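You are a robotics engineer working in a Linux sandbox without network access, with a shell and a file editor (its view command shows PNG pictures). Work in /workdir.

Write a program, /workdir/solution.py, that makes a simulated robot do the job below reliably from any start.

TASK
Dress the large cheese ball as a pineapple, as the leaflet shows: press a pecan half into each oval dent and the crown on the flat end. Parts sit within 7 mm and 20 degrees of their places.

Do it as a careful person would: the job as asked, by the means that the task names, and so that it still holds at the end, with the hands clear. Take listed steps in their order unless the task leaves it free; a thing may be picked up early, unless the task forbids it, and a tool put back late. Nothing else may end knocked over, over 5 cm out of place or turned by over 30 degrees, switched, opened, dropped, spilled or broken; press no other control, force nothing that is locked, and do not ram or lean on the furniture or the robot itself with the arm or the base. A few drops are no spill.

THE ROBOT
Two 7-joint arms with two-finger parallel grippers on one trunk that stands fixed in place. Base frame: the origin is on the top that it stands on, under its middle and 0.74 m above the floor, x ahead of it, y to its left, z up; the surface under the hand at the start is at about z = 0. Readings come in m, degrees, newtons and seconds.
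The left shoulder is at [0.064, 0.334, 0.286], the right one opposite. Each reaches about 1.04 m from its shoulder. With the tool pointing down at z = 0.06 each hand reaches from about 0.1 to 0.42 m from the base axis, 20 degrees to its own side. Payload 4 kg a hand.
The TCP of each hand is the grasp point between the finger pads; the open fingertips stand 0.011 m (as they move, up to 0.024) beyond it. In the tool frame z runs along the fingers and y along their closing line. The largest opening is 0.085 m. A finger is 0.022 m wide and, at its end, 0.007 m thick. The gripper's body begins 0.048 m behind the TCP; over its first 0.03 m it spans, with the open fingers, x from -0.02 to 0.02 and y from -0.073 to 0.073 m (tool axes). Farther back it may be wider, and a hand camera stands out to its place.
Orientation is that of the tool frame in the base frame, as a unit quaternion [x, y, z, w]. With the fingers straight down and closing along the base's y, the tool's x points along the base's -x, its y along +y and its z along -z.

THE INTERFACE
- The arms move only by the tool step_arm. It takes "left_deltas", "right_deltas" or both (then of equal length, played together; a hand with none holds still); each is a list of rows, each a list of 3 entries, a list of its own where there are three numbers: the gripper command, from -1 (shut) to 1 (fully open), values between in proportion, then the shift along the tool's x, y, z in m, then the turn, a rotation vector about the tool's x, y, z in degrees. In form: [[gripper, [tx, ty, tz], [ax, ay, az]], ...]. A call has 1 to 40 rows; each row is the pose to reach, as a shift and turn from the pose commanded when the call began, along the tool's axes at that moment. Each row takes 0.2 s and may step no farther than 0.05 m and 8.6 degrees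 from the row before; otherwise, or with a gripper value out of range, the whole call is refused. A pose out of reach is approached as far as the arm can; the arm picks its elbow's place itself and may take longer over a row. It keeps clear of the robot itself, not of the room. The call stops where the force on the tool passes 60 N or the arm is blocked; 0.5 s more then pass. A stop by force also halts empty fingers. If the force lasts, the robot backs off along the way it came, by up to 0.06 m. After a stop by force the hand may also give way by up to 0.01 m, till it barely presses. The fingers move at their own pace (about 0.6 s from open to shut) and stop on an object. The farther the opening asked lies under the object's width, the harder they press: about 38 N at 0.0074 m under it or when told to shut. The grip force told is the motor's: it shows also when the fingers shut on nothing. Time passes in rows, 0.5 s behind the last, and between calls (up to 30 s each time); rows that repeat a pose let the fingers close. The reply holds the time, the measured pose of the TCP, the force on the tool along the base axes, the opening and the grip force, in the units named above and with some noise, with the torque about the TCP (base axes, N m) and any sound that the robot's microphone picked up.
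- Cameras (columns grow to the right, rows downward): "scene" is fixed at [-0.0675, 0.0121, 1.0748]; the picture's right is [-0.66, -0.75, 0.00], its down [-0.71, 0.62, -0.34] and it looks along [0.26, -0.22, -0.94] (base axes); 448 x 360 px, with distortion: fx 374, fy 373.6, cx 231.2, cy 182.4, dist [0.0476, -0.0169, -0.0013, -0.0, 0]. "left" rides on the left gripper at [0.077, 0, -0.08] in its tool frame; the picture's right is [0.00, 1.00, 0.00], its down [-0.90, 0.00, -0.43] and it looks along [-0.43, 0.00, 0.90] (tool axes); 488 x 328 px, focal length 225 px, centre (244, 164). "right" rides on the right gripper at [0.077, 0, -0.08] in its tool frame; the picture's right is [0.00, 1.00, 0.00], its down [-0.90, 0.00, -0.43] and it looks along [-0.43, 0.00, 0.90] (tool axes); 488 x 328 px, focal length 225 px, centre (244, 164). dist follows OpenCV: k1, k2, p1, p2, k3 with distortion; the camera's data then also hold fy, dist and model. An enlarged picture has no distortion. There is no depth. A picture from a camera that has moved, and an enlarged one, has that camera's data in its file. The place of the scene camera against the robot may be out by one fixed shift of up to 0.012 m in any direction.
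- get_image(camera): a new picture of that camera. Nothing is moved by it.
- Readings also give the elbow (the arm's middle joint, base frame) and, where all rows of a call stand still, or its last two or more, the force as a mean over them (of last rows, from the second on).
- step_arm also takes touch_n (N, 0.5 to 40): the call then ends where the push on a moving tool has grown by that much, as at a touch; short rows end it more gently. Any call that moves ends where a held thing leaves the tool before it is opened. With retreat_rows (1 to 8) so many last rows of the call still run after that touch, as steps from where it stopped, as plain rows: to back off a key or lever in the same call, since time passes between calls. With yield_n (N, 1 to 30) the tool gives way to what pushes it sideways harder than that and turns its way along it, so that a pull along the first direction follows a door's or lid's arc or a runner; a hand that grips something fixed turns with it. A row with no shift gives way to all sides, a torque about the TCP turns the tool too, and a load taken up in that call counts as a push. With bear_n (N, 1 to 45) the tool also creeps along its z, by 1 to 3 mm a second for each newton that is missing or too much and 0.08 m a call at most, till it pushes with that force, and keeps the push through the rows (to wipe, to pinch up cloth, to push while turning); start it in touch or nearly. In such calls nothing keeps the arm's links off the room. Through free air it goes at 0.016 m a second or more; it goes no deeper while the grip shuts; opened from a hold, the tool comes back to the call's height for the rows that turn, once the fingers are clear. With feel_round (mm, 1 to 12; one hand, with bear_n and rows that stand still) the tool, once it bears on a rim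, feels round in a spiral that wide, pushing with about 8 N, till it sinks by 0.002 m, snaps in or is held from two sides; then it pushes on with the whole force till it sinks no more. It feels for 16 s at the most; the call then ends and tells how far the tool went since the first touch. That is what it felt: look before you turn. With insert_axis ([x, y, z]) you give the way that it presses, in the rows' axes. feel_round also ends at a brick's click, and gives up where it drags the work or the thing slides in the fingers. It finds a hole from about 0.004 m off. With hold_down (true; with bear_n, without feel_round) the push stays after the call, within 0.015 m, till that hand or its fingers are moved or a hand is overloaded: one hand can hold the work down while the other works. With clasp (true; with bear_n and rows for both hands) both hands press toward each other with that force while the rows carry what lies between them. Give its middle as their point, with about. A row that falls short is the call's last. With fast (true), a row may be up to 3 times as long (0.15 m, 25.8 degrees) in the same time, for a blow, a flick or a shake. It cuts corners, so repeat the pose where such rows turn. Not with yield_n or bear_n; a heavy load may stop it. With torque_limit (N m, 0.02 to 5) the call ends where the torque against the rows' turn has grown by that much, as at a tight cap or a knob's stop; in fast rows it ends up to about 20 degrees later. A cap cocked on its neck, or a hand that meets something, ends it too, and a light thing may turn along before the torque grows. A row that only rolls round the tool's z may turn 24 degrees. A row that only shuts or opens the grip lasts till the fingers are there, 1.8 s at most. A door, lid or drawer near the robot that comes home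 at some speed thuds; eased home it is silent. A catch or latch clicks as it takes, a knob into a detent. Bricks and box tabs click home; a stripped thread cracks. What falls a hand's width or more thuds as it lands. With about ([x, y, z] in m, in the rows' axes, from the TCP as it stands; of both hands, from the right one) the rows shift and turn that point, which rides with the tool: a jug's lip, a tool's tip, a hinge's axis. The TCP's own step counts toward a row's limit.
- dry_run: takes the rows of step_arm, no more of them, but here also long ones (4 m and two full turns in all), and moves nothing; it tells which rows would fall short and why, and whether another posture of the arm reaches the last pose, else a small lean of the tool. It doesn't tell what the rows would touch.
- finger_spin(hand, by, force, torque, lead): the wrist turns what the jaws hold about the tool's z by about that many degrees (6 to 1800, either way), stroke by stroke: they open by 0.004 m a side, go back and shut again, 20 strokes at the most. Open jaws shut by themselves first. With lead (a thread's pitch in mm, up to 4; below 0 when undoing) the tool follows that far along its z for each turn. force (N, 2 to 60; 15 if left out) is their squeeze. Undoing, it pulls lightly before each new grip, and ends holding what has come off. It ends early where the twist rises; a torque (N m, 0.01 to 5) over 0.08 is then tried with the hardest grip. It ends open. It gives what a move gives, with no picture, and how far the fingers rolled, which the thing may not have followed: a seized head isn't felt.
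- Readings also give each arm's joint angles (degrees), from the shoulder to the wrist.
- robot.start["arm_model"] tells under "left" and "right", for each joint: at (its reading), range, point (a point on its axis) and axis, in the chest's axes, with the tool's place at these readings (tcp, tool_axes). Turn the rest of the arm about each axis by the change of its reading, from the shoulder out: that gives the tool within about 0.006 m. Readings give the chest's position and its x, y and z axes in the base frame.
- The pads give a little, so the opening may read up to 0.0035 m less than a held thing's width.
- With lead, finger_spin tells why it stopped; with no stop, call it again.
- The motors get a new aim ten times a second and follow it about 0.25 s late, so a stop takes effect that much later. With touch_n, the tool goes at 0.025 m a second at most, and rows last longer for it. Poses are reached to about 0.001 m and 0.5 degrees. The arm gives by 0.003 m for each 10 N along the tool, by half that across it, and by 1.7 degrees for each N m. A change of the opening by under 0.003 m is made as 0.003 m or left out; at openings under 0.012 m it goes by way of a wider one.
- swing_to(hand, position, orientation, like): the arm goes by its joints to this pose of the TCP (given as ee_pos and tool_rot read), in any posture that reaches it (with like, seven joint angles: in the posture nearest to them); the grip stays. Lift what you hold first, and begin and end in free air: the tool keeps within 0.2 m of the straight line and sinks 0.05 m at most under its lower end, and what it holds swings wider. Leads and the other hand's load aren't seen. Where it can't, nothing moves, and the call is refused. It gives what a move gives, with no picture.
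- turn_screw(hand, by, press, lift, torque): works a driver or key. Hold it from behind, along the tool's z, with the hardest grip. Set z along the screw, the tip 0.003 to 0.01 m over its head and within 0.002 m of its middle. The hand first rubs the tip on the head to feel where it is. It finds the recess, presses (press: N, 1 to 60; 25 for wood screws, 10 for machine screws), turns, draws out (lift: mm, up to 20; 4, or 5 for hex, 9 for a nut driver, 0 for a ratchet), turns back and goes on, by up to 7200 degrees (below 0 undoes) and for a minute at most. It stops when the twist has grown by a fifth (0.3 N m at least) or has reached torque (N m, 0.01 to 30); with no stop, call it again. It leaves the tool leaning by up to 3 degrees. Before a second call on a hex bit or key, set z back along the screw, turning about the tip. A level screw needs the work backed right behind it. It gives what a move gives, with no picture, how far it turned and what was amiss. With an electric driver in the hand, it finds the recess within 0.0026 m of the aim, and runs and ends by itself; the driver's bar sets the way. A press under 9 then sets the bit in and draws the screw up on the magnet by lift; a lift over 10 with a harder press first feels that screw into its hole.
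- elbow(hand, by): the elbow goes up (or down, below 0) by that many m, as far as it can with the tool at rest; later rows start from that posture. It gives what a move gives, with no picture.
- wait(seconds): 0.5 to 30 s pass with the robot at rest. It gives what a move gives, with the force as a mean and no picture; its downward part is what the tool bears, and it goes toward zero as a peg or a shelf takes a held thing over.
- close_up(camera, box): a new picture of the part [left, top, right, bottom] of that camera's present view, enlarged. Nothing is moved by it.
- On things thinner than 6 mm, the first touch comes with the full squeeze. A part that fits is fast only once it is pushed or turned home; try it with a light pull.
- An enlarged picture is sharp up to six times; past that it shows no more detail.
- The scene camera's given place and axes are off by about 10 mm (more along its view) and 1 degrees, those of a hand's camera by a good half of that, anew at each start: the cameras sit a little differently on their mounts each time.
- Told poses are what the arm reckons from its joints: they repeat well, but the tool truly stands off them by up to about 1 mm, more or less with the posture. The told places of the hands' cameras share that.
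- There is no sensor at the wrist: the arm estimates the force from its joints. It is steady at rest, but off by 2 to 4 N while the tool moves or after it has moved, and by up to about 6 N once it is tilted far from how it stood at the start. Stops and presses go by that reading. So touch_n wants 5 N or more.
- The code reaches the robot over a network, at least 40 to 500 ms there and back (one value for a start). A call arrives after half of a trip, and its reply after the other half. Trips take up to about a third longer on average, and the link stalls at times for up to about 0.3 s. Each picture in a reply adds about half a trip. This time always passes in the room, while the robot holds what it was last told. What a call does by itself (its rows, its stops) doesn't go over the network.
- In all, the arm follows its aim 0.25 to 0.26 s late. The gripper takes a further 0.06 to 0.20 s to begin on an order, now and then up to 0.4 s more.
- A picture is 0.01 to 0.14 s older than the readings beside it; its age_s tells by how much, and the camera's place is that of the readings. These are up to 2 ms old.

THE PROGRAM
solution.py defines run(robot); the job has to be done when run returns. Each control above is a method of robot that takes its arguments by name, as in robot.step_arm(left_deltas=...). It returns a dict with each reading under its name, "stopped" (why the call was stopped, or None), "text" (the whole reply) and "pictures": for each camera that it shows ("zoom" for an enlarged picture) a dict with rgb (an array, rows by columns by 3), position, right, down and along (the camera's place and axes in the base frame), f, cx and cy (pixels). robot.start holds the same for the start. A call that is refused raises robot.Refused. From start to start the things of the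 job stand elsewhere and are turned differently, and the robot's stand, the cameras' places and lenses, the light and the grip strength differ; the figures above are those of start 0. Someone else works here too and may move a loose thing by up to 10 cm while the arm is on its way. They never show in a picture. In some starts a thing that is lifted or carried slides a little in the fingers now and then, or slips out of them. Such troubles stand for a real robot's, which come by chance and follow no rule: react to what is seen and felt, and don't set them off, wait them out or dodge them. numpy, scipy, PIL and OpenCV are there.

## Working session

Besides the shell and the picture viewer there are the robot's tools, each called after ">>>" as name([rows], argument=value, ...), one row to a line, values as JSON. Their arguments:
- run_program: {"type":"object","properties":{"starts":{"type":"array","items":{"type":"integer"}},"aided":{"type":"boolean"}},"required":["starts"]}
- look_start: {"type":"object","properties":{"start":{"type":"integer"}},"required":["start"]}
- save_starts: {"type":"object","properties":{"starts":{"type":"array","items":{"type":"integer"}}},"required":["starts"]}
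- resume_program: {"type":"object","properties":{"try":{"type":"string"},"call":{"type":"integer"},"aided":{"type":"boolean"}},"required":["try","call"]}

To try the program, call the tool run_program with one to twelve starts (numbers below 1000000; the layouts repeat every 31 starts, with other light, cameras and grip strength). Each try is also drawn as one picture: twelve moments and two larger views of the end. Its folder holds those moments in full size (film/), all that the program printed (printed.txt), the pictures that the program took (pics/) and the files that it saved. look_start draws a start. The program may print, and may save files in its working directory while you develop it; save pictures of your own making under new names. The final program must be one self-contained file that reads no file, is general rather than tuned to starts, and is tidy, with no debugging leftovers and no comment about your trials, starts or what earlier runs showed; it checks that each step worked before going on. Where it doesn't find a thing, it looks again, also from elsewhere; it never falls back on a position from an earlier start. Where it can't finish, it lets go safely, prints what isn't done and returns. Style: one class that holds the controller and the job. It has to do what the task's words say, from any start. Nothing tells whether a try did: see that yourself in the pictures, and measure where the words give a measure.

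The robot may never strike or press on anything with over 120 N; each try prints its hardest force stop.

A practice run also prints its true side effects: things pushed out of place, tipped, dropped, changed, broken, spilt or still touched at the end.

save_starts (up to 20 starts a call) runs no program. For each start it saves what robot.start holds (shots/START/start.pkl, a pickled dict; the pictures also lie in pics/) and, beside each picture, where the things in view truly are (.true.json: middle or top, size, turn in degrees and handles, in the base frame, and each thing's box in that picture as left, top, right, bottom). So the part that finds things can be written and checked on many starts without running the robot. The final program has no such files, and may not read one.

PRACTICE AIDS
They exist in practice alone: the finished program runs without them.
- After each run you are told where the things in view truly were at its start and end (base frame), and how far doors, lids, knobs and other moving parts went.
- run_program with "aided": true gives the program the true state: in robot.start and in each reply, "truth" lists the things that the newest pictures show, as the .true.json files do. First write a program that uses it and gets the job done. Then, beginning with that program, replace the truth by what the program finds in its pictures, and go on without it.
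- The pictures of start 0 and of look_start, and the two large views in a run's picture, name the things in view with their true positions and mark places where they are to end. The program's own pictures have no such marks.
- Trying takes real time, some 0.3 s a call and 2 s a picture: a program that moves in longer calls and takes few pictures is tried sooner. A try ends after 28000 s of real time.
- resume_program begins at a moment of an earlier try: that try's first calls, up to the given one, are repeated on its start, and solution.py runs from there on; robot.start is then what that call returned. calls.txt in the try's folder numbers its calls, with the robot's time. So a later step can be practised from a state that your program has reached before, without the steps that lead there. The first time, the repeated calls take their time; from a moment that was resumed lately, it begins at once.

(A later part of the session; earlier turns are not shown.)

```bash
cd /workdir; grep -v "match\|^\[.*park" runs/051_start13/log.txt | cut -c1-190 | head -150
```

```text
[0 c0 p0]    route left 3 3.2s [ 33.  44.  -8.  46.   6.  90. 140.] [-43.  -9.  53. 103.   7.  83.  80.]
[44 c20 p8]    route left 4 6.9s [-42.  -9.  53. 102.   8.  83.  79.] [ 54.  32. -20.  95.  24.  49. -55.]
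[84 c37 p16] fit [106, 46, 57, 141, 130, 63, 84, 107] 0.44 [   0.3279   -0.183  -145.3595] ('left', array([-2.4, -4.5,  2.3]), array([-0.29, -0.85,  0.15])) ('right', array([ 2.6, -8.1,  0.2
[84 c37 p16] fit [106, 11, 58, 140, 131, 65, 85, 107] 0.46 [   0.3279   -0.183  -145.3683] ('left', array([-2.7, -4.8,  2.3]), array([-0.37, -0.79,  0.19])) ('right', array([ 2.4, -8.3,  0.1
[84 c37 p16] === dent 0
[84 c37 p16] inspect pecan [0.262 0.179 0.008] hints 11
[90 c42 p19]    -> [0.2697 0.1845 0.0045] yaw -174 tilt 0 flat True mis 0.19 [0.102 0.076] true ([0.269, 0.184, 0.005], -174.0, 0)
[90 c42 p19] take right cost 0.0 gap 0.0060 w 0.0181 tilt 0 clear 0.039 
Setback: the fingers closed on nothing.
recover dev [-0.2  0.7 -0.2] F [-0.5  0.2 -1.8] w 0.0092 gf 0.0 
[119 c55 p20] === dent 0
[119 c55 p20] inspect pecan [ 0.421 -0.57   0.008] hints 10
[129 c61 p23]    -> [ 0.4151 -0.5565  0.0046] yaw -57 tilt 0 flat True mis 0.23 [0.122 0.108] true ([0.415, -0.556, 0.005], 123.0, 0)
[129 c61 p23] take right cost 0.0 gap 0.0060 w 0.0181 tilt 0 clear 0.060 
    lifted dev [-0.  -0.1  0.6] F [-0.6  0.2 -0.8] w 0.0152 gf 21.4 
[155 c78 p25]    press right True lean 0 F0 1.9 7.5:0.0 5.2:-0.2 4.2:0.5 2.2:-0.4 1.1:-0.5 1.1:-0.4 0.1:-0.1 -0.1:3.6
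[158 c81 p26]    in 0 True err [1.1 1.2 0. ] yaw -3 mis 0.37 gr 0.128 TRUE err [-2. -0. -0.] yaw -2 tilt 0
[172 c91 p26]    press right True lean 0 F0 2.1 3.8:0.0 2.9:0.0 2.0:1.3 0.9:-0.2 0.4:-0.2 0.4:1.8 0.2:4.8 0.3:4.7 0.2:7.5
[175 c94 p27]    in 0 True err [1.1 1.1 0. ] yaw -3 mis 0.35 gr 0.130 TRUE err [-2. -0. -0.] yaw -2 tilt 0
[175 c94 p27] === dent 1
[175 c94 p27] inspect pecan [ 0.679 -0.307  0.008] hints 9
[186 c100 p30]    -> [ 0.6838 -0.319   0.0044] yaw 86 tilt 0 flat True mis 0.25 [0.088 0.091] true ([0.684, -0.318, 0.005], 87.0, 0)
[186 c100 p30] take right cost 0.0 gap 0.0060 w 0.0181 tilt 0 clear 0.051 
    lifted dev [-0.1 -0.2  0.4] F [-1.   0.8 -1. ] w 0.0139 gf 21.2 
[214 c118 p32]    press right True lean 0 F0 1.4 7.1:0.0 5.2:-0.3 3.9:0.0 1.8:-1.0 1.8:-1.0 1.0:-0.3 0.9:2.2 0.9:2.1 0.8:5.5
[218 c121 p33]    in 1 True err [-1.2 -0.8  0. ] yaw -0 mis 0.49 gr 0.161 TRUE err [-3.  0.  1.] yaw 0 tilt -1
[229 c129 p33]    press right True lean 0 F0 1.3 3.8:0.0 2.6:0.5 1.8:0.9 0.7:1.6 0.4:2.3 0.3:3.6 0.3:5.7
[232 c132 p34]    in 1 True err [-1.6 -0.7  0. ] yaw -0 mis 0.48 gr 0.166 TRUE err [-3.  0.  1.] yaw 0 tilt -1
[232 c132 p34] === dent 2
[232 c132 p34] inspect pecan [0.306 0.081 0.008] hints 8
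[238 c137 p37]    -> [0.3041 0.0786 0.0045] yaw 167 tilt 0 flat True mis 0.17 [0.1   0.086] true ([0.304, 0.079, 0.005], -12.0, 0)
[238 c137 p37] take left cost 0.0 gap 0.0060 w 0.0181 tilt 0 clear 0.054 
    lifted dev [0.1 0.1 0.5] F [-0.7 -1.4  0.1] w 0.0145 gf 19.5 
[284 c162 p39]    press left True lean 0 F0 0.7 7.1:0.0 5.3:0.2 2.9:0.4 2.1:0.1 1.0:-0.2 1.0:-0.2 0.3:0.2 -0.4:1.8 -0.4:2.8
[286 c165 p40]    in 2 True err [-1.3  0.8  0. ] yaw -1 mis 0.47 gr 0.162 TRUE err [-2.  0. -1.] yaw -1 tilt 1
[300 c174 p40]    press left True lean 0 F0 0.9 4.0:0.0 3.1:0.4 2.1:0.1 0.9:0.2 -0.1:0.9 -0.2:3.0 -0.2:4.6 -0.2:6.4
[303 c177 p41]    in 2 True err [-1.   0.9  0. ] yaw -1 mis 0.47 gr 0.161 TRUE err [-2.  0. -1.] yaw -1 tilt 1
[303 c177 p41] === dent 3
[303 c177 p41] inspect pecan [ 0.062 -0.113  0.008] hints 9
[310 c183 p44]    -> [ 0.056  -0.1218  0.0045] yaw 54 tilt 0 flat True mis 0.26 [0.12 0.15] true ([0.055, -0.122, 0.005], -126.0, 0)
[310 c183 p44] take left cost 0.0 gap 0.0060 w 0.0181 tilt 0 clear 0.032 
    lifted dev [0.1 0.1 0. ] F [0.8 2.5 1.7] w 0.0145 gf 20.4 
[343 c203 p46]    press left True lean 0 F0 1.8 6.5:0.0 5.5:-0.3 3.6:-0.1 2.1:-0.2 1.1:-0.2 1.1:-0.2 0.3:0.9 0.3:1.8 0.4:4.7
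[346 c206 p47]    in 3 True err [-1.1 -0.   0. ] yaw -2 mis 0.47 gr 0.155 TRUE err [-2.  1.  0.] yaw -1 tilt -1
[361 c216 p47]    press left True lean 0 F0 1.9 4.5:0.0 3.0:-0.8 2.1:-1.1 0.9:-1.4 0.4:-0.2 0.4:1.7 0.3:3.0 0.4:4.5 0.5:6.0
[364 c219 p48]    in 3 True err [-1.2 -0.   0. ] yaw -1 mis 0.48 gr 0.158 TRUE err [-2.  1.  0.] yaw -1 tilt -1
[364 c219 p48] === dent 4
[364 c219 p48] inspect pecan [ 0.452 -0.516  0.008] hints 8
[392 c231 p51]    -> [ 0.453  -0.5145  0.0045] yaw 27 tilt 0 flat True mis 0.21 [0.112 0.135] true ([0.453, -0.513, 0.005], -152.0, 0)
[392 c231 p51] take right cost 0.0 gap 0.0060 w 0.0181 tilt 0 clear 0.060 
    lifted dev [-0.2  0.3  0.2] F [ 0.2  0.2 -0.1] w 0.0139 gf 19.2 
[422 c250 p53]    press right True lean 0 F0 2.3 7.2:0.0 4.8:-0.5 3.3:-1.3 2.4:-2.3 1.4:-0.7 0.4:-0.9 0.4:-1.1 -0.4:1.2 -0.5:1.6 -0.5:4.0
[425 c253 p54]    in 4 True err [0.6 1.5 0. ] yaw -1 mis 0.55 gr 0.133 TRUE err [-2.  0.  0.] yaw -0 tilt -1
[438 c262 p54]    press right True lean 0 F0 2.3 3.9:0.0 3.0:1.1 1.7:-1.0 0.9:-2.4 0.4:0.4 0.3:2.4 0.3:4.6 0.2:7.0
[441 c265 p55]    in 4 True err [0.7 1.4 0. ] yaw -1 mis 0.56 gr 0.132 TRUE err [-2.  0.  0.] yaw -0 tilt -1
[441 c265 p55] === dent 5
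[441 c265 p55] inspect pecan [ 0.597 -0.231  0.008] hints 7
[448 c270 p58]    -> [ 0.5971 -0.2294  0.0044] yaw -11 tilt 0 flat True mis 0.20 [0.091 0.111] true ([0.597, -0.228, 0.005], -11.0, 0)
[448 c270 p58] take right cost 0.0 gap 0.0060 w 0.0181 tilt 0 clear 0.050 
    lifted dev [-0.4 -0.1  0.2] F [ 0.8  0.6 -2.1] w 0.0149 gf 22.1 
[475 c288 p60]    press right True lean 0 F0 0.1 6.9:0.0 5.2:1.6 3.6:2.1 2.6:1.1 1.4:0.1 0.5:0.8 0.5:0.9 0.4:3.2
[478 c291 p61]    in 5 True err [ 0.2 -1.   0. ] yaw -1 mis 0.33 gr 0.142 TRUE err [-1.  1. -0.] yaw 0 tilt -1
[491 c300 p61]    press right True lean 0 F0 0.8 3.6:0.0 2.8:-0.3 1.4:0.4 1.5:0.4 0.8:0.3 0.7:4.6 0.6:4.6 0.6:7.3
[494 c303 p62]    in 5 True err [ 0. -1.  0.] yaw -1 mis 0.34 gr 0.143 TRUE err [-1.  1. -0.] yaw 0 tilt -1
[494 c303 p62] === dent 6
[494 c303 p62] inspect pecan [ 0.527 -0.351  0.008] hints 6
[502 c309 p65]    -> [ 0.5225 -0.352   0.0125] yaw -61 tilt 0 flat True mis 0.20 [0.13  0.127] true ([0.522, -0.351, 0.013], -60.0, 0)
[502 c309 p65] take right cost 0.0 gap 0.0060 w 0.0181 tilt 0 clear 0.068 
    lifted dev [ 0.2  0.1 -0.1] F [ 1.5 -0.8  0.3] w 0.0139 gf 21.4 
[527 c325 p67]    press right True lean 0 F0 -0.5 6.9:0.0 4.9:1.3 3.6:2.3 2.3:0.9 1.0:1.7 0.9:1.8 0.2:2.7
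[530 c328 p68]    in 6 True err [0.3 1.5 0. ] yaw -0 mis 0.54 gr 0.140 TRUE err [-2.  1.  0.] yaw 0 tilt -1
[542 c336 p68]    press right True lean 0 F0 1.2 3.6:0.0 2.9:0.5 1.5:0.1 1.1:-0.6 0.2:-0.4 0.1:2.8 0.1:6.4
[545 c339 p69]    in 6 True err [0.4 1.5 0. ] yaw -0 mis 0.55 gr 0.138 TRUE err [-2.  1.  0.] yaw 0 tilt -1
[545 c339 p69] === dent 7
[545 c339 p69] inspect pecan [ 0.34  -0.437  0.008] hints 5
[550 c344 p72]    -> [ 0.3365 -0.4403  0.0044] yaw -155 tilt 0 flat True mis 0.22 [0.114 0.141] true ([0.336, -0.439, 0.005], -154.0, 0)
[550 c344 p72] take right cost 0.0 gap 0.0060 w 0.0181 tilt 0 clear 0.060 
    lifted dev [-0.3  0.5  0.5] F [-0.4 -0.6 -1.2] w 0.0135 gf 21.5 
[582 c364 p74]    press right True lean 0 F0 1.9 7.3:0.0 5.2:-0.4 3.4:-0.8 1.9:-1.1 1.0:-1.4 1.0:-1.3 -0.4:-0.6 -0.6:-0.5 -0.5:4.0
[585 c367 p75]    in 7 True err [ 0.6 -1.   0. ] yaw -0 mis 0.54 gr 0.167 TRUE err [-1.  0. -0.] yaw -0 tilt -1
[598 c376 p75]    press right True lean 0 F0 1.0 4.2:0.0 2.6:-0.3 1.7:1.5 1.1:-1.0 0.6:-0.1 0.6:2.3 0.5:4.5 0.5:8.0
[601 c379 p76]    in 7 True err [ 0.4 -0.7  0. ] yaw 0 mis 0.52 gr 0.167 TRUE err [-1.  0. -0.] yaw -0 tilt -1
[601 c379 p76] === dent 8
[601 c379 p76] inspect pecan [ 0.18  -0.008  0.008] hints 4
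[609 c385 p79]    -> [ 0.1752 -0.0124  0.0043] yaw 10 tilt 0 flat True mis 0.20 [0.111 0.08 ] true ([0.175, -0.012, 0.005], 11.0, 0)
[609 c385 p79] take right cost 0.0 gap 0.0060 w 0.0181 tilt 0 clear 0.018 
    lifted dev [-0.1 -0.4  0.7] F [0.7 0.3 0.5] w 0.0149 gf 22.0 
[642 c406 p81]    press right True lean 0 F0 1.8 7.2:0.0 5.1:0.3 3.8:0.1 2.0:-0.5 1.0:-1.1 1.0:-1.1 -0.2:0.5 -0.3:0.5 -0.5:2.5 -0.6:4.2
[645 c409 p82]    in 8 True err [0.9 1.7 0. ] yaw -1 mis 0.38 gr 0.131 TRUE err [-1.  1.  1.] yaw -1 tilt -1
[658 c418 p82]    press right True lean 0 F0 1.1 3.9:0.0 3.1:1.0 2.2:0.1 1.3:-0.2 -0.0:1.2 -0.1:3.4 -0.2:4.9 -0.3:7.6
[661 c421 p83]    in 8 True err [0.8 1.7 0. ] yaw -1 mis 0.39 gr 0.130 TRUE err [-1.  1.  1.] yaw -1 tilt -1
[661 c421 p83] === dent 9
[661 c421 p83] inspect pecan [0.226 0.013 0.008] hints 3
[668 c427 p86]    -> [0.2251 0.0123 0.0045] yaw 83 tilt 0 flat True mis 0.17 [0.167 0.105] true ([0.224, 0.013, 0.005], -96.0, 0)
[668 c427 p86] take right cost 0.0 gap 0.0060 w 0.0181 tilt 0 clear 0.051 
    lifted dev [-0.  -0.4  0.2] F [-0.5 -0.7  0.6] w 0.0135 gf 20.6 
[697 c446 p88]    press right True lean 0 F0 0.8 7.3:0.0 5.6:-0.7 3.7:0.2 1.7:-0.4 1.2:-0.6 0.9:0.6 0.8:1.0 0.7:1.9 0.7:5.0
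[700 c449 p89]    in 9 True err [-0.3  0.7  0. ] yaw -1 mis 0.57 gr 0.134 TRUE err [-2.  1.  1.] yaw 0 tilt -1
[710 c456 p89]    press right True lean 0 F0 0.5 4.0:0.0 3.2:1.0 2.2:-0.2 1.1:0.9 1.0:2.4 1.0:5.9
[713 c459 p90]    in 9 True err [-0.4  0.6  0. ] yaw -1 mis 0.59 gr 0.133 TRUE err [-2.  1.  1.] yaw 0 tilt -1
[713 c459 p90] === dent 10
[713 c459 p90] inspect pecan [0.044 0.172 0.008] hints 3
[731 c468 p93]    -> [0.0424 0.1663 0.0126] yaw -176 tilt 0 flat True mis 0.22 [0.1   0.114] true ([0.042, 0.167, 0.013], -176.0, 0)
[731 c468 p93] take right cost 0.0 gap 0.0060 w 0.0181 tilt 0 clear 0.043 
    lifted dev [0.4 0.2 0.8] F [-0.3  0.1  0.4] w 0.0139 gf 21.2 
[763 c489 p95]    press right True lean 0 F0 1.2 6.8:0.0 5.3:0.3 3.8:0.1 1.8:0.7 1.8:0.5 0.2:-0.7 0.1:-0.6 -0.5:0.0 -0.6:3.0
[765 c492 p96]    in 10 True err [ 0.1 -0.2  0. ] yaw -1 mis 0.55 gr 0.190 TRUE err [-1.  0. -0.] yaw 0 tilt -1
[779 c501 p96]    press right True lean 0 F0 1.7 4.1:0.0 2.8:-0.5 2.8:-0.5 1.2:0.3 0.3:-0.5 -0.3:2.2 -0.4:3.8 -0.4:6.8
[782 c504 p97]    in 10 True err [ 0.1 -0.3  0. ] yaw -1 mis 0.57 gr 0.190 TRUE err [-1.  0. -0.] yaw 0 tilt -1
[782 c504 p97] === dent 11
[782 c504 p97] inspect pecan [0.184 0.211 0.008] hints 2
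[791 c510 p100]    -> [0.1863 0.2125 0.0044] yaw -174 tilt 0 flat True mis 0.19 [0.096 0.085] true ([0.186, 0.213, 0.005], -173.0, 0)
[791 c510 p100] take right cost 0.0 gap 0.0060 w 0.0181 tilt 0 clear 0.052 
    lifted dev [-0.6 -0.1  0.6] F [ 0.9  1.2 -1.7] w 0.0149 gf 21.5 
[815 c526 p102]    press right True lean 0 F0 -0.2 7.1:0.0 5.1:-1.0 3.9:-0.5 1.9:0.0 1.9:0.3 1.0:1.5 0.5:2.7
[818 c529 p103]    in 11 False  TRUE err [-23.  26.  -6.] yaw -2 tilt -20
Setback: the pecan does not lie well in its dent.
recover dev [ 0.6 -0.   0.2] F [-1.1  0.9  0.1] w 0.0221 gf 0.1 
[818 c529 p103] locate_platter
[826 c538 p109] fit [263, 146, 161] 1.51 [   0.3276   -0.1821 -146.1305] ([0.326, -0.183, 0.029], -145.0, 0)
[826 c538 p109] === dent 11
[826 c538 p109] inspect pecan [ 0.362 -0.394  0.008] hints 2
[833 c543 p112]    -> [ 0.365  -0.3982  0.0044] yaw 61 tilt 0 flat True mis 0.21 [0.158 0.095] true ([0.365, -0.397, 0.005], -118.0, 0)
[833 c543 p112] take right cost 0.0 gap 0.0060 w 0.0181 tilt 0 clear 0.060 
    lifted dev [-0.6 -0.7  0.4] F [-0.7 -1.9  0.4] w 0.0149 gf 20.1 
[860 c561 p114]    press right True lean 0 F0 0.2 7.0:0.0 5.1:0.3 3.5:1.0 2.2:-0.1 1.6:-0.6 0.6:-0.2 0.3:2.2 0.1:3.2
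[863 c564 p115]    in 11 True err [ 0.2 -1.   0. ] yaw 0 mis 0.40 gr 0.154 TRUE err [-2.  1.  0.] yaw 1 tilt -1
[873 c571 p115]    press right True lean 0 F0 -0.1 3.9:0.0 3.2:-0.3 2.5:-0.1 1.2:0.1 0.9:3.0 0.8:5.8
[876 c574 p116]    in 11 True err [ 0.1 -1.2  0. ] yaw 1 mis 0.38 gr 0.154 TRUE err [-2.  1.  0.] yaw 1 tilt -1
[876 c574 p116] === dent 12
[876 c574 p116] inspect pecan [ 0.286 -0.098  0.008] hints 1
[886 c581 p120]    -> [ 0.2918 -0.1009  0.0141] yaw -148 tilt 150 flat False mis 0.26 [0.02  0.037 0.027] true ([0.291, -0.101, 0.015], -148.0, 149)
[886 c581 p120] take right cost 3.4 gap 0.0060 w 0.0306 tilt 30 clear 0.011 
    lifted dev [-0.4  0.4  0.2] F [-1.6  1.1 -0.1] w 0.0261 gf 17.8 
[904 c590 p121] put_down
[917 c597 p121]    at [ 0.4245 -0.48    0.0945]
[917 c597 p121] === dent 12
[917 c597 p121] inspect pecan [ 0.42  -0.48   0.006] hints 1
[925 c604 p125]    -> [ 0.4211 -0.4801  0.004 ] yaw 89 tilt 180 flat True mis 0.32 [0.048 0.027 0.024] true ([0.421, -0.479, 0.005], 90.0, 180)
[925 c604 p125] take right cost 4.3 gap 0.0060 w 0.0181 tilt 65 clear 0.008 
    lifted dev [-0.2 -0.1  0.1] F [-0.1  2.3 -0.9] w 0.0149 gf 19.9 
[947 c614 p126] put_down
[968 c623 p126]    at [0.3    0.0468 0.0795]
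[968 c623 p126] === dent 12
[968 c623 p126] inspect pecan [0.3   0.    0.006] hints 1
[974 c628 p129]    -> [0.3012 0.0129 0.0043] yaw 88 tilt 0 flat True mis 0.29 [0.151 0.147] true ([0.3, 0.013, 0.005], -92.0, 0)
[974 c628 p129] take right cost 0.0 gap 0.0060 w 0.0181 tilt 0 clear 0.055 
    lifted dev [-0.5  0.3  0.5] F [-0.6 -0.7 -0.5] w 0.0145 gf 20.7 
[992 c639 p131] locate_platter
[1001 c648 p137] fit [261, 141, 141] 1.54 [   0.3272   -0.1823 -145.8085] ([0.326, -0.183, 0.029], -145.0, 0)
```

View /workdir/runs/051_start13/film.png

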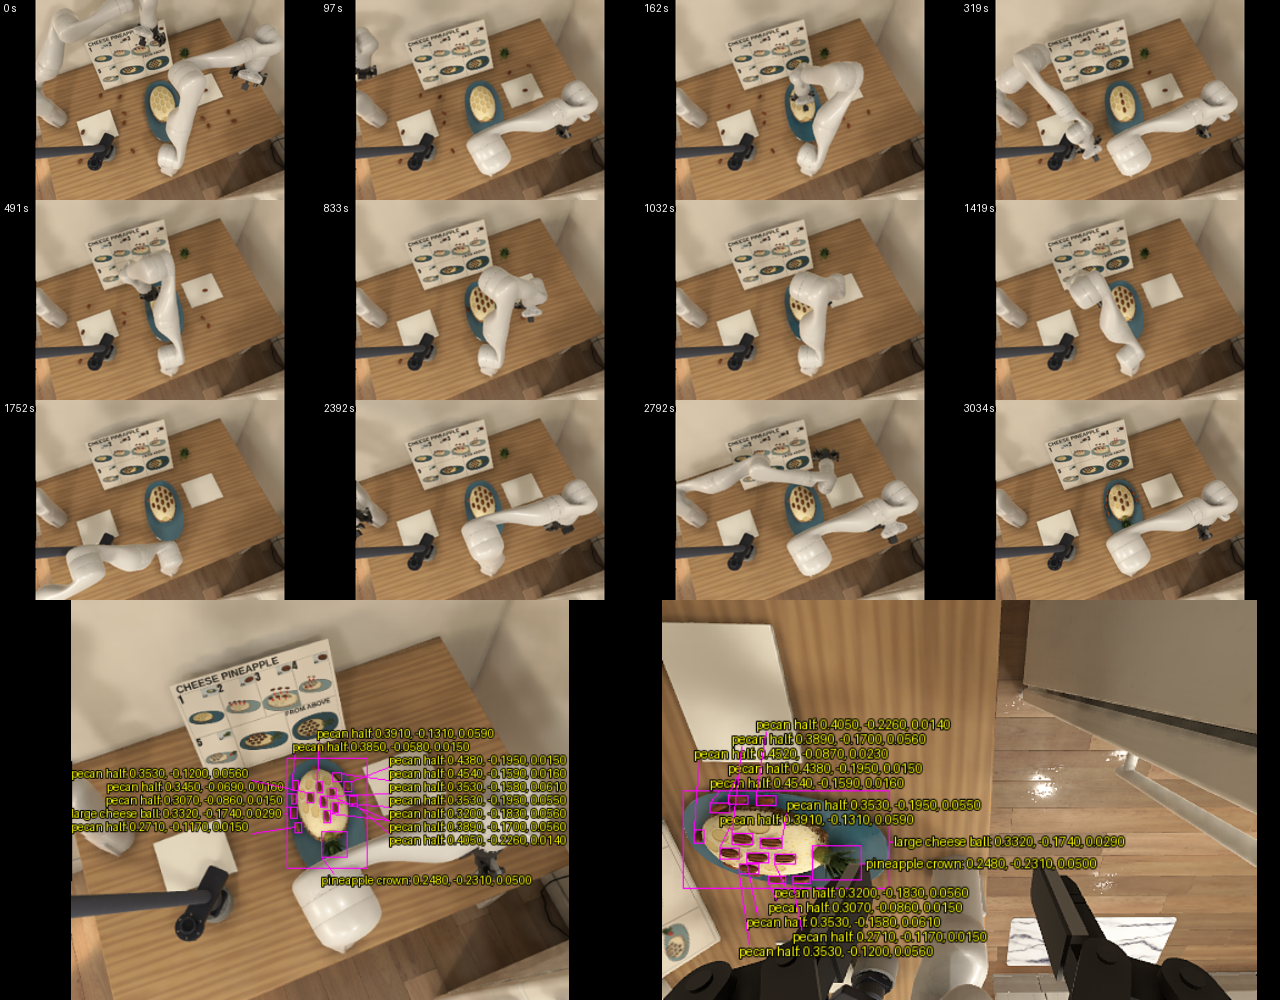

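```bash
cd /workdir; grep -v "match\|^\[.*park" runs/051_start13/log.txt | cut -c1-170 | tail -n +151 | grep -v "lifted\|recover dev" | head -230
```

```text
[1009 c652 p137]    press right True lean 0 F0 -0.1 7.1:0.0 5.2:0.3 3.7:2.7
[1012 c655 p138]    in 12 False err [-2.3  5.5 -0. ] yaw -1 mis 0.38 gr 0.170 TRUE err [-3.  6.  0.] yaw -1 tilt -1
Setback: the pecan does not lie well in its dent.
[1012 c655 p138] locate_platter
[1021 c664 p144] fit [255, 154, 148] 1.46 [   0.3271   -0.1822 -145.8302] ([0.326, -0.183, 0.029], -145.0, 0)
[1021 c664 p144] === dent 12
[1021 c664 p144] inspect pecan [ 0.418 -0.185  0.04 ] hints 1
[1032 c671 p148]    -> [ 0.4174 -0.1895  0.0384] yaw 39 tilt 40 flat True mis 0.71 [0.09  0.124 0.082] true ([0.416, -0.188, 0.039], -140.0, 39)
[1032 c671 p148] take right cost 0.0 gap 0.0060 w 0.0181 tilt 40 clear 0.051 
[1057 c689 p150]    press right True lean 0 F0 1.7 7.0:0.0 4.8:0.3 3.3:0.9 1.5:1.2 1.5:1.1 1.0:0.0 0.0:1.5 -0.5:0.5 -0.6:3.7
[1060 c692 p151]    in 12 True err [ 0.3  2.  -0. ] yaw -0 mis 0.29 gr 0.138 TRUE err [-1.  1.  0.] yaw 1 tilt -1
[1075 c702 p151]    press right True lean 0 F0 1.5 4.0:0.0 2.7:-0.1 2.2:1.0 1.0:0.6 -0.1:-0.4 -0.5:-0.1 -0.7:3.0 -0.7:4.5 -0.7:5.7
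[1078 c705 p152]    in 12 True err [ 0.3  2.  -0. ] yaw -0 mis 0.29 gr 0.137 TRUE err [-1.  1.  0.] yaw 1 tilt -1
[1078 c705 p152] === dent 13
[1084 c709 p153] look_further True 0
[1084 c709 p153]    route right 3 5.1s [  52.   34.    2.   81.  -33.   49. -150.] [ 83.  19. -74. 108.  22.  57. -15.]
[1100 c713 p154] look_further True 1
[1100 c713 p154] inspect pecan [-0.094  0.103  0.008] hints 1
[1100 c713 p154]    route right 4 7.6s [ 84.  18. -73. 108.  21.  57. -14.] [ 73.  46. -48.  94.  26.  62.  -8.]
[1149 c728 p157]    -> [-0.0973  0.1063  0.0044] yaw -5 tilt 0 flat True mis 0.18 [0.12  0.095] true ([-0.098, 0.107, 0.005], 176.0, 0)
[1149 c728 p157] take right cost 0.0 gap 0.0060 w 0.0181 tilt 0 clear 0.006 
[1186 c743 p159] locate_platter
[1195 c752 p165] fit [272, 156, 171] 1.55 [   0.328    -0.1821 -146.2166] ([0.326, -0.183, 0.029], -145.0, 0)
[1208 c760 p165]    press right True lean 0 F0 -2.0 7.2:0.0 5.1:-0.0 3.6:1.2 2.5:1.9 1.4:1.4 0.8:2.1 0.7:3.5
[1211 c763 p166]    in 13 False  TRUE err [-25.  25.  -5.] yaw 1 tilt -16
Setback: the pecan does not lie well in its dent.
[1211 c763 p166] locate_platter
[1220 c772 p172] fit [278, 158, 165] 1.55 [   0.3277   -0.1821 -146.2341] ([0.326, -0.183, 0.029], -145.0, 0)
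[1220 c772 p172] === dent 13
[1220 c772 p172] inspect pecan [ 0.337 -0.073  0.008] hints 1
[1230 c779 p176]    -> [ 0.3401 -0.0784  0.0148] yaw -151 tilt 141 flat False mis 0.37 [0.013 0.052 0.029] true ([0.338, -0.076, 0.015], 31.0, 155)
[1230 c779 p176] take right cost 6.4 gap 0.0030 w 0.0306 tilt 7 clear 0.037 
[1243 c786 p177] put_down
[1257 c793 p177]    at [ 0.3634 -0.3766  0.0837]
[1257 c793 p177] === dent 13
[1257 c793 p177] inspect pecan [ 0.34  -0.4    0.006] hints 1
[1270 c801 p181]    -> [ 0.3335 -0.4077  0.0041] yaw -44 tilt 180 flat True mis 0.48 [0.032 0.025 0.026] true ([0.333, -0.407, 0.005], 137.0, 180)
[1270 c801 p181] take right cost 4.3 gap 0.0060 w 0.0181 tilt 65 clear 0.008 
[1284 c809 p182] put_down
[1300 c817 p182]    at [ 0.38   -0.4332  0.0795]
[1300 c817 p182] === dent 13
[1300 c817 p182] inspect pecan [ 0.38  -0.48   0.006] hints 1
[1308 c822 p185]    -> [ 0.3807 -0.4613  0.0046] yaw 76 tilt 0 flat True mis 0.28 [0.169 0.149] true ([0.381, -0.461, 0.005], -103.0, 0)
[1308 c822 p185] take right cost 0.0 gap 0.0060 w 0.0181 tilt 0 clear 0.060 
Setback: it slipped out of the fingers.
[1329 c835 p187] locate_platter
[1339 c845 p193] fit [217, 265, 154] 1.46 [   0.3275   -0.1828 -145.9972] ([0.326, -0.183, 0.029], -145.0, 0)
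[1339 c845 p193] === dent 13
[1344 c847 p194] look_further True 0
[1352 c851 p195] look_further True 0
[1359 c855 p196] look_further True 0
[1372 c861 p197] look_further True 0
[1383 c865 p198] look_further True 0
[1401 c870 p199] look_further True 0
[1413 c874 p200] look_further True 0
[1413 c874 p200] look_further False 0
[1416 c876 p201] look_further True 1
[1416 c876 p201] inspect pecan [ 0.343 -0.085  0.008] hints 1
Setback: its shape is not seen clearly.
[1425 c883 p205] === dent 13
[1425 c883 p205] inspect pecan [ 0.345 -0.079  0.008] hints 1
Setback: its shape is not seen clearly.
[1438 c891 p209] locate_platter
[1446 c900 p215] fit [213, 252, 162] 1.4 [   0.3276   -0.1825 -146.0087] ([0.326, -0.183, 0.029], -145.0, 0)
[1446 c900 p215] === dent 13
[1450 c902 p216] look_further True 1
[1455 c905 p217] look_further True 1
[1460 c908 p218] look_further True 1
[1479 c915 p219] look_further True 1
[1479 c915 p219]    route right 4 4.1s [120.  24. -25.  88.  11.  83. -56.] [ 32.  36.  34.  80. -17.  43.  34.]
[1498 c920 p220] look_further True 1
[1503 c923 p221] look_further True 1
[1521 c931 p222] look_further True 1
[1538 c939 p223] look_further True 1
[1552 c946 p224] look_further True 1
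[1552 c946 p224] look_further True 1
[1564 c951 p225] look_further True 1
[1564 c951 p225] look_further False 1
[1564 c951 p225] inspect pecan [ 0.344 -0.082  0.008] hints 1
Setback: it is not where it was seen.
[1577 c956 p226] locate_platter
[1588 c966 p232] fit [228, 248, 149] 1.41 [   0.3274   -0.1826 -145.9009] ([0.326, -0.183, 0.029], -145.0, 0)
[1588 c966 p232] === dent 13
[1588 c966 p232] look_further False 0
[1591 c968 p233] look_further True 1
[1593 c970 p234] look_further True 0
[1596 c972 p235] look_further True 0
[1603 c976 p236] look_further True 0
[1608 c978 p237] look_further True 0
[1615 c981 p238] look_further True 0
[1626 c987 p239] look_further True 0
[1631 c991 p240] look_further True 0
[1638 c995 p241] look_further True 0
[1642 c997 p242] look_further True 0
[1660 c1003 p243] look_further True 0
[1671 c1008 p244] look_further True 0
[1671 c1008 p244]    route right 3 7.4s [ 46.  42. -30.  90.  29.  25. -28.] [104.  29. -49. 105.  35.  50. -49.]
[1699 c1014 p245] look_further True 0
[1713 c1019 p246] look_further True 1
[1716 c1021 p247] look_further True 1
[1716 c1021 p247]    route right 4 9.0s [ 19.  54.  27.  70. -19.  20.  70.] [132.  37.  -0.  78.   9.  57. -46.]
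[1754 c1031 p248] look_further True 1
[1754 c1031 p248] look_further True 1
[1754 c1031 p248] look_further False 1
[1754 c1031 p248] inspect pecan [ 0.344 -0.078  0.008] hints 1
[1754 c1031 p248]    route right 4 3.5s [130.  37.  -2.  78.  10.  58. -47.] [ 71.  22.  27. 125.   3.  33.  42.]
Setback: it is not where it was seen.
[1770 c1036 p249] locate_platter
[1789 c1048 p255] fit [227, 224, 155] 1.48 [   0.3275   -0.1828 -145.711 ] ([0.326, -0.183, 0.029], -145.0, 0)
[1789 c1048 p255] === dent 13
[1789 c1048 p255] look_further False 0
[1792 c1050 p256] look_further True 1
[1794 c1052 p257] look_further True 0
[1797 c1054 p258] look_further True 1
[1797 c1054 p258] inspect pecan [ 0.32  -0.144  0.054] hints 1
Setback: it is not where it was seen.
[1800 c1056 p259] locate_platter
[1809 c1065 p265] fit [287, 176, 175] 1.48 [   0.328    -0.1828 -145.9528] ([0.326, -0.183, 0.029], -145.0, 0)
[1809 c1065 p265] === dent 13
[1812 c1067 p266] look_further True 0
[1827 c1074 p267] look_further True 0
[1831 c1077 p268] look_further True 0
[1837 c1081 p269] look_further True 0
[1848 c1085 p270] look_further True 0
[1851 c1087 p271] look_further True 0
[1855 c1090 p272] look_further True 0
[1863 c1095 p273] look_further True 0
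[1875 c1100 p274] look_further True 0
[1880 c1103 p275] look_further True 0
[1883 c1105 p276] look_further True 0
[1888 c1108 p277] look_further True 0
[1892 c1110 p278] look_further True 0
[1894 c1112 p279] look_further True 0
[1894 c1112 p279] look_further False 0
[1899 c1115 p280] look_further True 1
[1902 c1117 p281] look_further True 1
[1906 c1119 p282] look_further True 1
[1909 c1121 p283] look_further True 1
[1915 c1124 p284] look_further True 1
[1930 c1129 p285] look_further True 1
[1941 c1133 p286] look_further True 1
[1943 c1135 p287] look_further True 1
[1951 c1139 p288] look_further True 1
[1958 c1143 p289] look_further True 1
[1977 c1149 p290] look_further True 1
[1977 c1149 p290]    route right None 20.3s [132.  36.  -3.  81.  -6.  72. 138.] [  8.  58.  25.  52. -32.  44.  18.]
[1999 c1150 p290]    route right 3 16.1s [132.  35.  -3.  81.  -6.  72. 138.] [  8.  58.  25.  52. -32.  44.  18.]
[2031 c1155 p291] look_further True 1
[2036 c1158 p292] look_further True 1
[2036 c1158 p292] look_further True 1
[2042 c1161 p293] look_further True 1
[2057 c1166 p294] look_further True 0
[2061 c1168 p295] look_further True 0
[2072 c1173 p296] look_further True 0
[2080 c1177 p297] look_further True 0
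[2083 c1180 p298] look_further True 0
[2083 c1180 p298] look_further False 0
Setback: no loose pecan is seen.
[2083 c1180 p298] === dent 13
[2083 c1180 p298] look_further False 0
[2086 c1182 p299] look_further True 1
[2089 c1184 p300] look_further True 1
[2091 c1186 p301] look_further True 1
[2095 c1188 p302] look_further True 1
[2102 c1192 p303] look_further True 1
[2111 c1195 p304] look_further True 1
[2125 c1200 p305] look_further True 1
[2134 c1204 p306] look_further True 1
[2148 c1209 p307] look_further True 1
[2150 c1211 p308] look_further True 1
[2150 c1211 p308] look_further True 1
[2157 c1215 p309] look_further True 1
[2161 c1218 p310] look_further True 1
[2168 c1222 p311] look_further True 1
[2185 c1229 p312] look_further True 1
[2185 c1229 p312] look_further False 1
[2185 c1229 p312] inspect pecan [ 0.336 -0.075  0.008] hints 1
Setback: its shape is not seen clearly.
[2214 c1243 p316] === dent 13
[2214 c1243 p316] look_further False 1
[2214 c1243 p316] inspect pecan [ 0.342 -0.078  0.008] hints 1
Setback: its shape is not seen clearly.
[2225 c1250 p320] locate_platter
[2235 c1259 p326] fit [175, 247, 171] 1.41 [   0.3286   -0.1814 -145.8558] ([0.326, -0.183, 0.029], -145.0, 0)
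[2235 c1259 p326] === dent 13
[2235 c1259 p326] look_further False 0
[2238 c1261 p327] look_further True 1
[2240 c1263 p328] look_further True 0
[2243 c1265 p329] look_further True 0
[2250 c1269 p330] look_further True 0
[2267 c1275 p331] look_further True 0
[2277 c1279 p332] look_further True 0
[2288 c1283 p333] look_further True 0
[2298 c1287 p334] look_further True 0
[2309 c1292 p335] look_further True 0
[2318 c1296 p336] look_further True 0
[2325 c1299 p337] look_further True 0
[2338 c1304 p338] look_further True 0
[2344 c1307 p339] look_further True 0
[2347 c1309 p340] look_further True 0
[2347 c1309 p340]    route left 5 8.4s [39. 73. 10. 38. -3. 19. -8.] [ 129.   38.  -36.   95.   38.   80. -117.]
[2382 c1317 p341] look_further True 0
[2402 c1324 p342] look_further True 0
[2404 c1326 p343] look_further True 1
[2404 c1326 p343] look_further False 1
[2404 c1326 p343] inspect pecan [ 0.357 -0.081  0.008] hints 1
[2414 c1333 p347]    -> [ 0.343  -0.0822  0.017 ] yaw -163 tilt 82 flat False mis 0.63 [0.024 0.037 0.142] true ([0.341, -0.08, 0.016], 18.0, 90)
Setback: no grip fits the pecan.
[2414 c1333 p347] locate_platter
[2425 c1342 p353] fit [256, 263, 174] 1.35 [   0.3286   -0.1823 -145.6985] ([0.326, -0.183, 0.029], -145.0, 0)
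[2425 c1342 p353] === dent 13
[2425 c1342 p353] inspect pecan [0.058 0.185 0.008] hints 2
Setback: it is not where it was seen.
[2431 c1345 p354] === dent 13
[2431 c1345 p354] look_further False 1
[2431 c1345 p354] inspect pecan [ 0.347 -0.076  0.008] hints 1
Setback: its shape is not seen clearly.
[2445 c1353 p358] locate_platter
[2454 c1362 p364] fit [155, 295, 142] 1.38 [   0.3282   -0.1819 -145.5261] ([0.326, -0.183, 0.029], -145.0, 0)
[2454 c1362 p364] === firm 0
[2457 c1365 p366]    in 0 True err [-1.2 -0.4  0. ] yaw -2 mis 0.36 gr 0.127 TRUE err [-2.  1. -0.] yaw -2 tilt 0
[2470 c1374 p366]    press left True lean 0 F0 1.8 3.7:0.0 2.9:0.1 1.8:0.6 0.8:0.4 0.3:1.5 0.3:2.9 0.3:4.6 0.3:6.1
[2473 c1377 p367]    in 0 True err [-1.4 -0.2  0. ] yaw -3 mis 0.37 gr 0.128 TRUE err [-2.  1. -0.] yaw -2 tilt 0
[2473 c1377 p367] === firm 1
[2475 c1380 p369]    in 1 True err [-2.8 -0.1  0. ] yaw -0 mis 0.51 gr 0.137 TRUE err [-3.  1.  1.] yaw 0 tilt -1
[2489 c1389 p369]    press left True lean 0 F0 3.5 4.1:0.0 2.9:-0.5 1.8:-0.2 0.9:0.4 0.7:2.4 0.7:4.6 0.7:4.6 0.5:6.3
[2491 c1392 p370]    in 1 True err [-2.8 -0.1  0. ] yaw -1 mis 0.51 gr 0.140 TRUE err [-3.  1.  1.] yaw 0 tilt -1
[2491 c1392 p370] === firm 2
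[2494 c1395 p372]    in 2 True err [-1.4  0.8  0. ] yaw -1 mis 0.48 gr 0.148 TRUE err [-2.  1. -1.] yaw -1 tilt 1
[2509 c1405 p372]    press left True lean 0 F0 2.0 4.2:0.0 2.8:0.0 1.9:-0.8 0.7:-0.6 -0.1:0.4 -0.1:2.0 -0.2:3.8 -0.2:4.9 -0.3:6.5
```

```bash
cd /workdir; grep -v "match\|^\[.*park" runs/051_start13/log.txt | cut -c1-230 | sed -n '/=== firm 10/,$p' | grep -v "look_further"; echo; sed -n '/=== crown 0/,$p' runs/051_start0/log.txt | cut -c1-230;  sed -n '/=== crown 0/,$p' runs/051_start2/log.txt | cut -c1-230
```

```text
[2674 c1520 p394] === firm 10
[2680 c1524 p396]    in 10 True err [1.5 1.5 0. ] yaw -1 mis 0.48 gr 0.142 TRUE err [-1.  0. -0.] yaw 0 tilt -1
[2694 c1533 p396]    press right True lean 0 F0 1.0 4.3:0.0 3.1:0.7 3.1:0.7 1.6:1.0 0.8:0.8 -0.3:3.0 -0.3:3.2 -0.4:6.0
[2697 c1536 p397]    in 10 True err [1.5 1.5 0. ] yaw -1 mis 0.47 gr 0.137 TRUE err [-1.  0. -0.] yaw 0 tilt -1
[2697 c1536 p397] === firm 11
[2704 c1539 p398] locate_platter
[2713 c1548 p404] fit [271, 157, 166] 1.69 [   0.3279   -0.1833 -145.7176] ([0.326, -0.183, 0.029], -145.0, 0)
[2720 c1551 p405]    in 11 True err [ 1.4 -2.8  0. ] yaw 1 mis 0.41 gr 0.154 TRUE err [ 0. -1. -1.] yaw 1 tilt -1
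[2731 c1559 p405]    press right True lean 0 F0 0.6 4.2:0.0 3.3:-0.6 1.5:-0.6 1.6:-0.2 0.9:1.3 0.9:2.9 0.8:5.6
[2734 c1562 p406]    in 11 True err [ 1.4 -2.6  0. ] yaw 1 mis 0.41 gr 0.157 TRUE err [ 0. -1. -1.] yaw 1 tilt -1
[2734 c1562 p406] === firm 12
[2740 c1566 p408]    in 12 True err [ 0.2  2.1 -0. ] yaw -0 mis 0.29 gr 0.130 TRUE err [-1.  1.  0.] yaw 1 tilt -1
[2753 c1575 p408]    press right True lean 0 F0 1.6 3.4:0.0 2.7:-0.2 2.2:-0.2 0.5:-0.8 -0.2:-0.7 -0.8:1.1 -0.7:2.8 -0.9:5.3
[2756 c1578 p409]    in 12 True err [ 0.1  2.  -0. ] yaw -0 mis 0.27 gr 0.131 TRUE err [-1.  1.  0.] yaw 1 tilt -1
[2756 c1578 p409] === crown 0
[2756 c1578 p409] inspect crown [ 0.68  -0.161  0.06 ] hints 0
[2762 c1583 p412]    -> [ 0.6813 -0.1644  0.0604] yaw -105 tilt 1 flat True mis 1.47 [0.117 0.143] true ([0.679, -0.164, 0.05], 127.0, 0)
[2762 c1583 p412]    crown error inf TRUE (array([-200.,  187., -300.]), 0)
[2762 c1583 p412]    crown error inf TRUE (array([-200.,  187., -300.]), 0)
[2762 c1583 p412] take left cost 1.2 gap 0.0120 w 0.0540 tilt 60 clear 0.006 60
[2771 c1586 p412]    route left 3 5.8s [-42. -10.  54. 102.   8.  83.  79.] [ 52.  77. -34.  38.  96.  84.  72.]
    lifted dev [ 0.6 -0.4 -0.1] F [-1.2  0.7 -2.6] w 0.0521 gf 22.2 
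[2821 c1611 p414]    press left True lean 60 F0 2.7 8.9:0.0 6.1:0.1 3.6:0.3 2.8:0.0 1.4:0.4 0.6:0.7 0.4:3.9 0.4:4.9 0.4:5.2 0.4:6.2 0.4:6.9 0.4:8.2
[2826 c1614 p414] === crown 1
[2826 c1614 p414] inspect crown [ 0.236 -0.246  0.056] hints 0
Setback: it is not where it was seen.
recover dev [-0.4 -0.4 -0.3] F [ 2.6 -0.5 -1.7] w 0.0703 gf 0.0 
[2830 c1616 p415] locate_platter
[2842 c1625 p421] fit [203, 240, 156] 1.28 [   0.3287   -0.182  -145.7609] ([0.326, -0.183, 0.029], -145.0, 0)
[2842 c1625 p421] === crown 2
[2842 c1625 p421] inspect crown [ 0.267 -0.274  0.06 ] hints 1
[2872 c1638 p426]    -> [ 0.2581 -0.2914  0.0333] yaw -149 tilt 78 flat False mis 2.03 [0.064 0.061 0.133] true ([0.265, -0.287, 0.032], -77.0, 78)
[2872 c1638 p426]    crown error inf TRUE (array([20., 50., 45.]), 78)
[2872 c1638 p426]    crown error inf TRUE (array([20., 50., 45.]), 78)
[2872 c1638 p426] take right cost 3.0 gap 0.0120 w 0.0540 tilt 24 clear 0.011 102
    lifted dev [0.3 0.1 0.2] F [ 0.5 -0.6  0.8] w 0.0531 gf 34.6 
[2892 c1648 p428] locate_platter
[2904 c1658 p434] fit [243, 166, 151] 1.59 [   0.3328   -0.1745 -145.4814] ([0.331, -0.174, 0.029], -144.0, 0)
[2934 c1676 p434]    press right True lean 102 F0 1.6 9.1:0.0 6.0:-0.7 4.2:-0.8 3.4:0.1 2.2:1.0 1.1:-0.0 -0.4:0.3 -1.0:-1.3 -1.6:1.9 -1.8:2.1 -2.4:4.6 -2.6:4.4 -2.7:6.6 -2.7:9.8
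[2941 c1679 p434] === crown 3
[2941 c1679 p434] inspect crown [ 0.241 -0.238  0.056] hints 2
[2954 c1686 p438]    -> [ 0.2232 -0.2499  0.0353] yaw -145 tilt 93 flat False mis 1.74 [0.06  0.105 0.051] true ([0.231, -0.244, 0.035], -50.0, 92)
[2954 c1686 p438]    crown error inf TRUE (array([24., -6., 58.]), 92)
[2954 c1686 p438]    crown error inf TRUE (array([24., -6., 58.]), 92)
[2954 c1686 p438] take left cost 2.4 gap 0.0120 w 0.0540 tilt 4 clear 0.013 90
    lifted dev [-0.1 -0.3 -0.2] F [-0.8 -2.9  0.6] w 0.0531 gf 35.1 
[3006 c1715 p440]    press left True lean 90 F0 0.2 8.5:0.0 6.1:0.9 3.9:0.2 2.7:0.2 1.6:-0.4 0.6:0.1 0.6:0.0 0.1:2.2 -0.1:3.7 -0.2:5.0 -0.1:5.6 -0.4:6.3 -0.6:6.3 -0.9:7.3
[3013 c1718 p440] === crown 4
[3013 c1718 p440] inspect crown [ 0.241 -0.238  0.056] hints 5
[3024 c1725 p444]    -> [ 0.2408 -0.2379  0.0546] yaw -143 tilt 64 flat False mis 2.15 [0.081 0.054 0.055] true ([0.248, -0.231, 0.05], -90.0, 60)
[3024 c1725 p444]    crown error 1.2 TRUE (array([ 0., -3., 47.]), 60)
[3024 c1725 p444]    crown error 1.2 TRUE (array([ 0., -3., 47.]), 60)
Not done: no pecan sits in dents [14].
[3034 c1728 p444] end real 2944.632076740265 cpu 261.241309871
[3034 c1729 p445] FINAL 1/2 5/0 2/1 40/0 4/1 5/1 2/0 33/3 33/5 33/5 31/1 32/1 32/6 31/6 crown (array([ 0., -3., 47.]), 60)

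[2823 c1574 p490] === crown 0
[2823 c1574 p490] inspect crown [ 0.455 -0.581  0.06 ] hints 0
[2823 c1574 p490] park left
Setback: its shape is not seen clearly.
recover dev [ 0.2 -0.2 -0. ] F [ 0.4 -1.8  1. ] w 0.0299 gf 0.1 
[2853 c1588 p495] === crown 1
[2853 c1588 p495] inspect crown [ 0.475 -0.557  0.06 ] hints 0
Setback: its shape is not seen clearly.
recover dev [-0.4 -0.1 -0. ] F [-1.   0.9 -1.1] w 0.0299 gf 0.0 
[2873 c1598 p500] === crown 2
[2873 c1598 p500] inspect crown [ 0.475 -0.557  0.06 ] hints 0
[2882 c1605 p504]    -> [ 0.4712 -0.5678  0.0279] yaw -110 tilt 76 flat False mis 1.56 [0.159 0.152 0.09 ] true ([0.474, -0.557, 0.024], 164.0, 78)
[2882 c1605 p504]    crown error inf TRUE (array([138., 125., 233.]), 78)
[2882 c1605 p504]    crown error inf TRUE (array([138., 125., 233.]), 78)
[2882 c1605 p504] take right cost 1.2 gap 0.0120 w 0.0540 tilt 16 clear 0.013 60
    lifted dev [-0.2  0.1  0.3] F [-1.2 -0.5  0.1] w 0.0529 gf 29.3 
[2895 c1612 p505] put_down
[2914 c1619 p505]    at [ 0.5696 -0.5485  0.1265]
[2914 c1619 p505] === crown 3
[2914 c1619 p505] inspect crown [ 0.58 -0.52  0.06] hints 1
[2923 c1625 p508]    -> [ 0.5783 -0.5206  0.0596] yaw -112 tilt 0 flat True mis 1.84 [0.104 0.106] true ([0.579, -0.521, 0.05], 2.0, 0)
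[2923 c1625 p508]    crown error inf TRUE (array([ 95., 228., 212.]), 0)
[2923 c1625 p508]    crown error inf TRUE (array([ 95., 228., 212.]), 0)
[2923 c1625 p508] take right cost 0.0 gap 0.0120 w 0.0540 tilt 0 clear 0.013 0
[2949 c1641 p509]    press right True lean 0 F0 0.8 9.1:0.0 6.0:-0.4 4.0:-1.2 3.0:0.2 2.0:-0.1 0.9:-1.0 0.4:0.6 0.3:2.3 0.3:4.0 0.4:6.1
    lifted dev [ 0.  -0.2  0.7] F [-1.5 -0.  -0.1] w 0.0533 gf 29.6 
[2974 c1658 p510]    press right True lean 0 F0 1.9 9.3:0.0 5.5:-0.1 3.8:0.2 3.1:-0.6 2.1:0.2 1.3:0.2 -0.1:0.4 -0.7:-0.1 -0.7:3.5 -0.8:6.6 -0.8:7.4
[2979 c1661 p510] === crown 4
[2979 c1661 p510] inspect crown [ 0.356 -0.333  0.056] hints 1
[2993 c1670 p514]    -> [ 0.3562 -0.335   0.0549] yaw -93 tilt 62 flat False mis 1.61 [0.17  0.052 0.087] true ([0.357, -0.324, 0.05], -1.0, 60)
[2993 c1670 p514]    crown error 1.0 TRUE (array([ 1., -0., 48.]), 60)
[2993 c1670 p514]    crown error 1.0 TRUE (array([ 1., -0., 48.]), 60)
[2993 c1670 p514] park right
Not done: no pecan sits in dents [8, 11, 12, 13, 14].
[2997 c1671 p514] end real 2594.5872690677643 cpu 324.619603612
[2997 c1672 p515] FINAL 1/1 1/0 1/0 2/0 2/0 1/0 1/0 35/2 1/0 1/0 15/0 34/2 33/1 34/1 crown (array([ 1., -0., 48.]), 60)
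[2800 c1509 p512] === crown 0
[2800 c1509 p512] inspect crown [ 0.613 -0.376  0.06 ] hints 1
[2811 c1515 p515]    -> [ 0.6164 -0.3778  0.0601] yaw -30 tilt 1 flat True mis 1.55 [0.1   0.116] true ([0.616, -0.377, 0.05], 178.0, 0)
[2811 c1515 p515]    crown error inf TRUE (array([ 72., 216., 170.]), 0)
[2811 c1515 p515]    crown error inf TRUE (array([ 72., 216., 170.]), 0)
[2811 c1515 p515] take right cost 0.0 gap 0.0120 w 0.0540 tilt 1 clear 0.009 0
[2848 c1534 p516]    press right True lean 0 F0 2.4 9.2:0.0 6.1:0.1 4.2:-0.3 3.0:-0.3 2.0:-0.3 1.1:-0.7 0.1:-0.8 -0.2:0.6 -0.3:1.5 -0.5:2.9 -0.4:4.3 -0.4:5.9 -0.4:7.4
    lifted dev [0.2 0.2 0.4] F [ 0.1  2.4 -1.2] w 0.0517 gf 13.0 
[2860 c1539 p517] locate_platter
[2873 c1543 p518]    match True [0. 0. 0.]
[2880 c1547 p520]    match True [0. 0. 0.]
[2885 c1551 p522]    match True [0. 0. 0.]
[2885 c1552 p523] fit [185, 57, 82] 1.13 [  0.41    -0.1246 -91.8371] ([0.409, -0.126, 0.029], -92.0, 0)
[2915 c1566 p523]    press right True lean 0 F0 -0.7 9.0:0.0 6.2:-0.4 3.7:-0.7 3.7:-0.7 2.4:-0.8 1.2:-0.3 -0.2:-1.0 -0.2:1.2 -0.2:5.7 -0.2:5.9 -0.4:8.0
[2921 c1569 p523] === crown 1
[2921 c1569 p523] inspect crown [ 0.406 -0.237  0.056] hints 3
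[2935 c1576 p527]    -> [ 0.4062 -0.2379  0.0562] yaw -91 tilt 61 flat False mis 1.51 [0.153 0.048 0.08 ] true ([0.406, -0.228, 0.051], -10.0, 60)
[2935 c1576 p527]    crown error 0.5 TRUE (array([-0., -0., 48.]), 60)
[2935 c1576 p527]    crown error 0.5 TRUE (array([-0., -0., 48.]), 60)
[2935 c1576 p527] park right
Not done: no pecan sits in dents [3, 5, 7, 11, 12, 13, 14].
[2941 c1578 p527] end real 2500.306080341339 cpu 142.047778016
[2941 c1579 p528] FINAL 2/0 2/0 12/0 2/1 11/2 1/1 14/1 2/0 1/0 1/0 31/0 32/1 25/7 34/1 crown (array([-0., -0., 48.]), 60)
```

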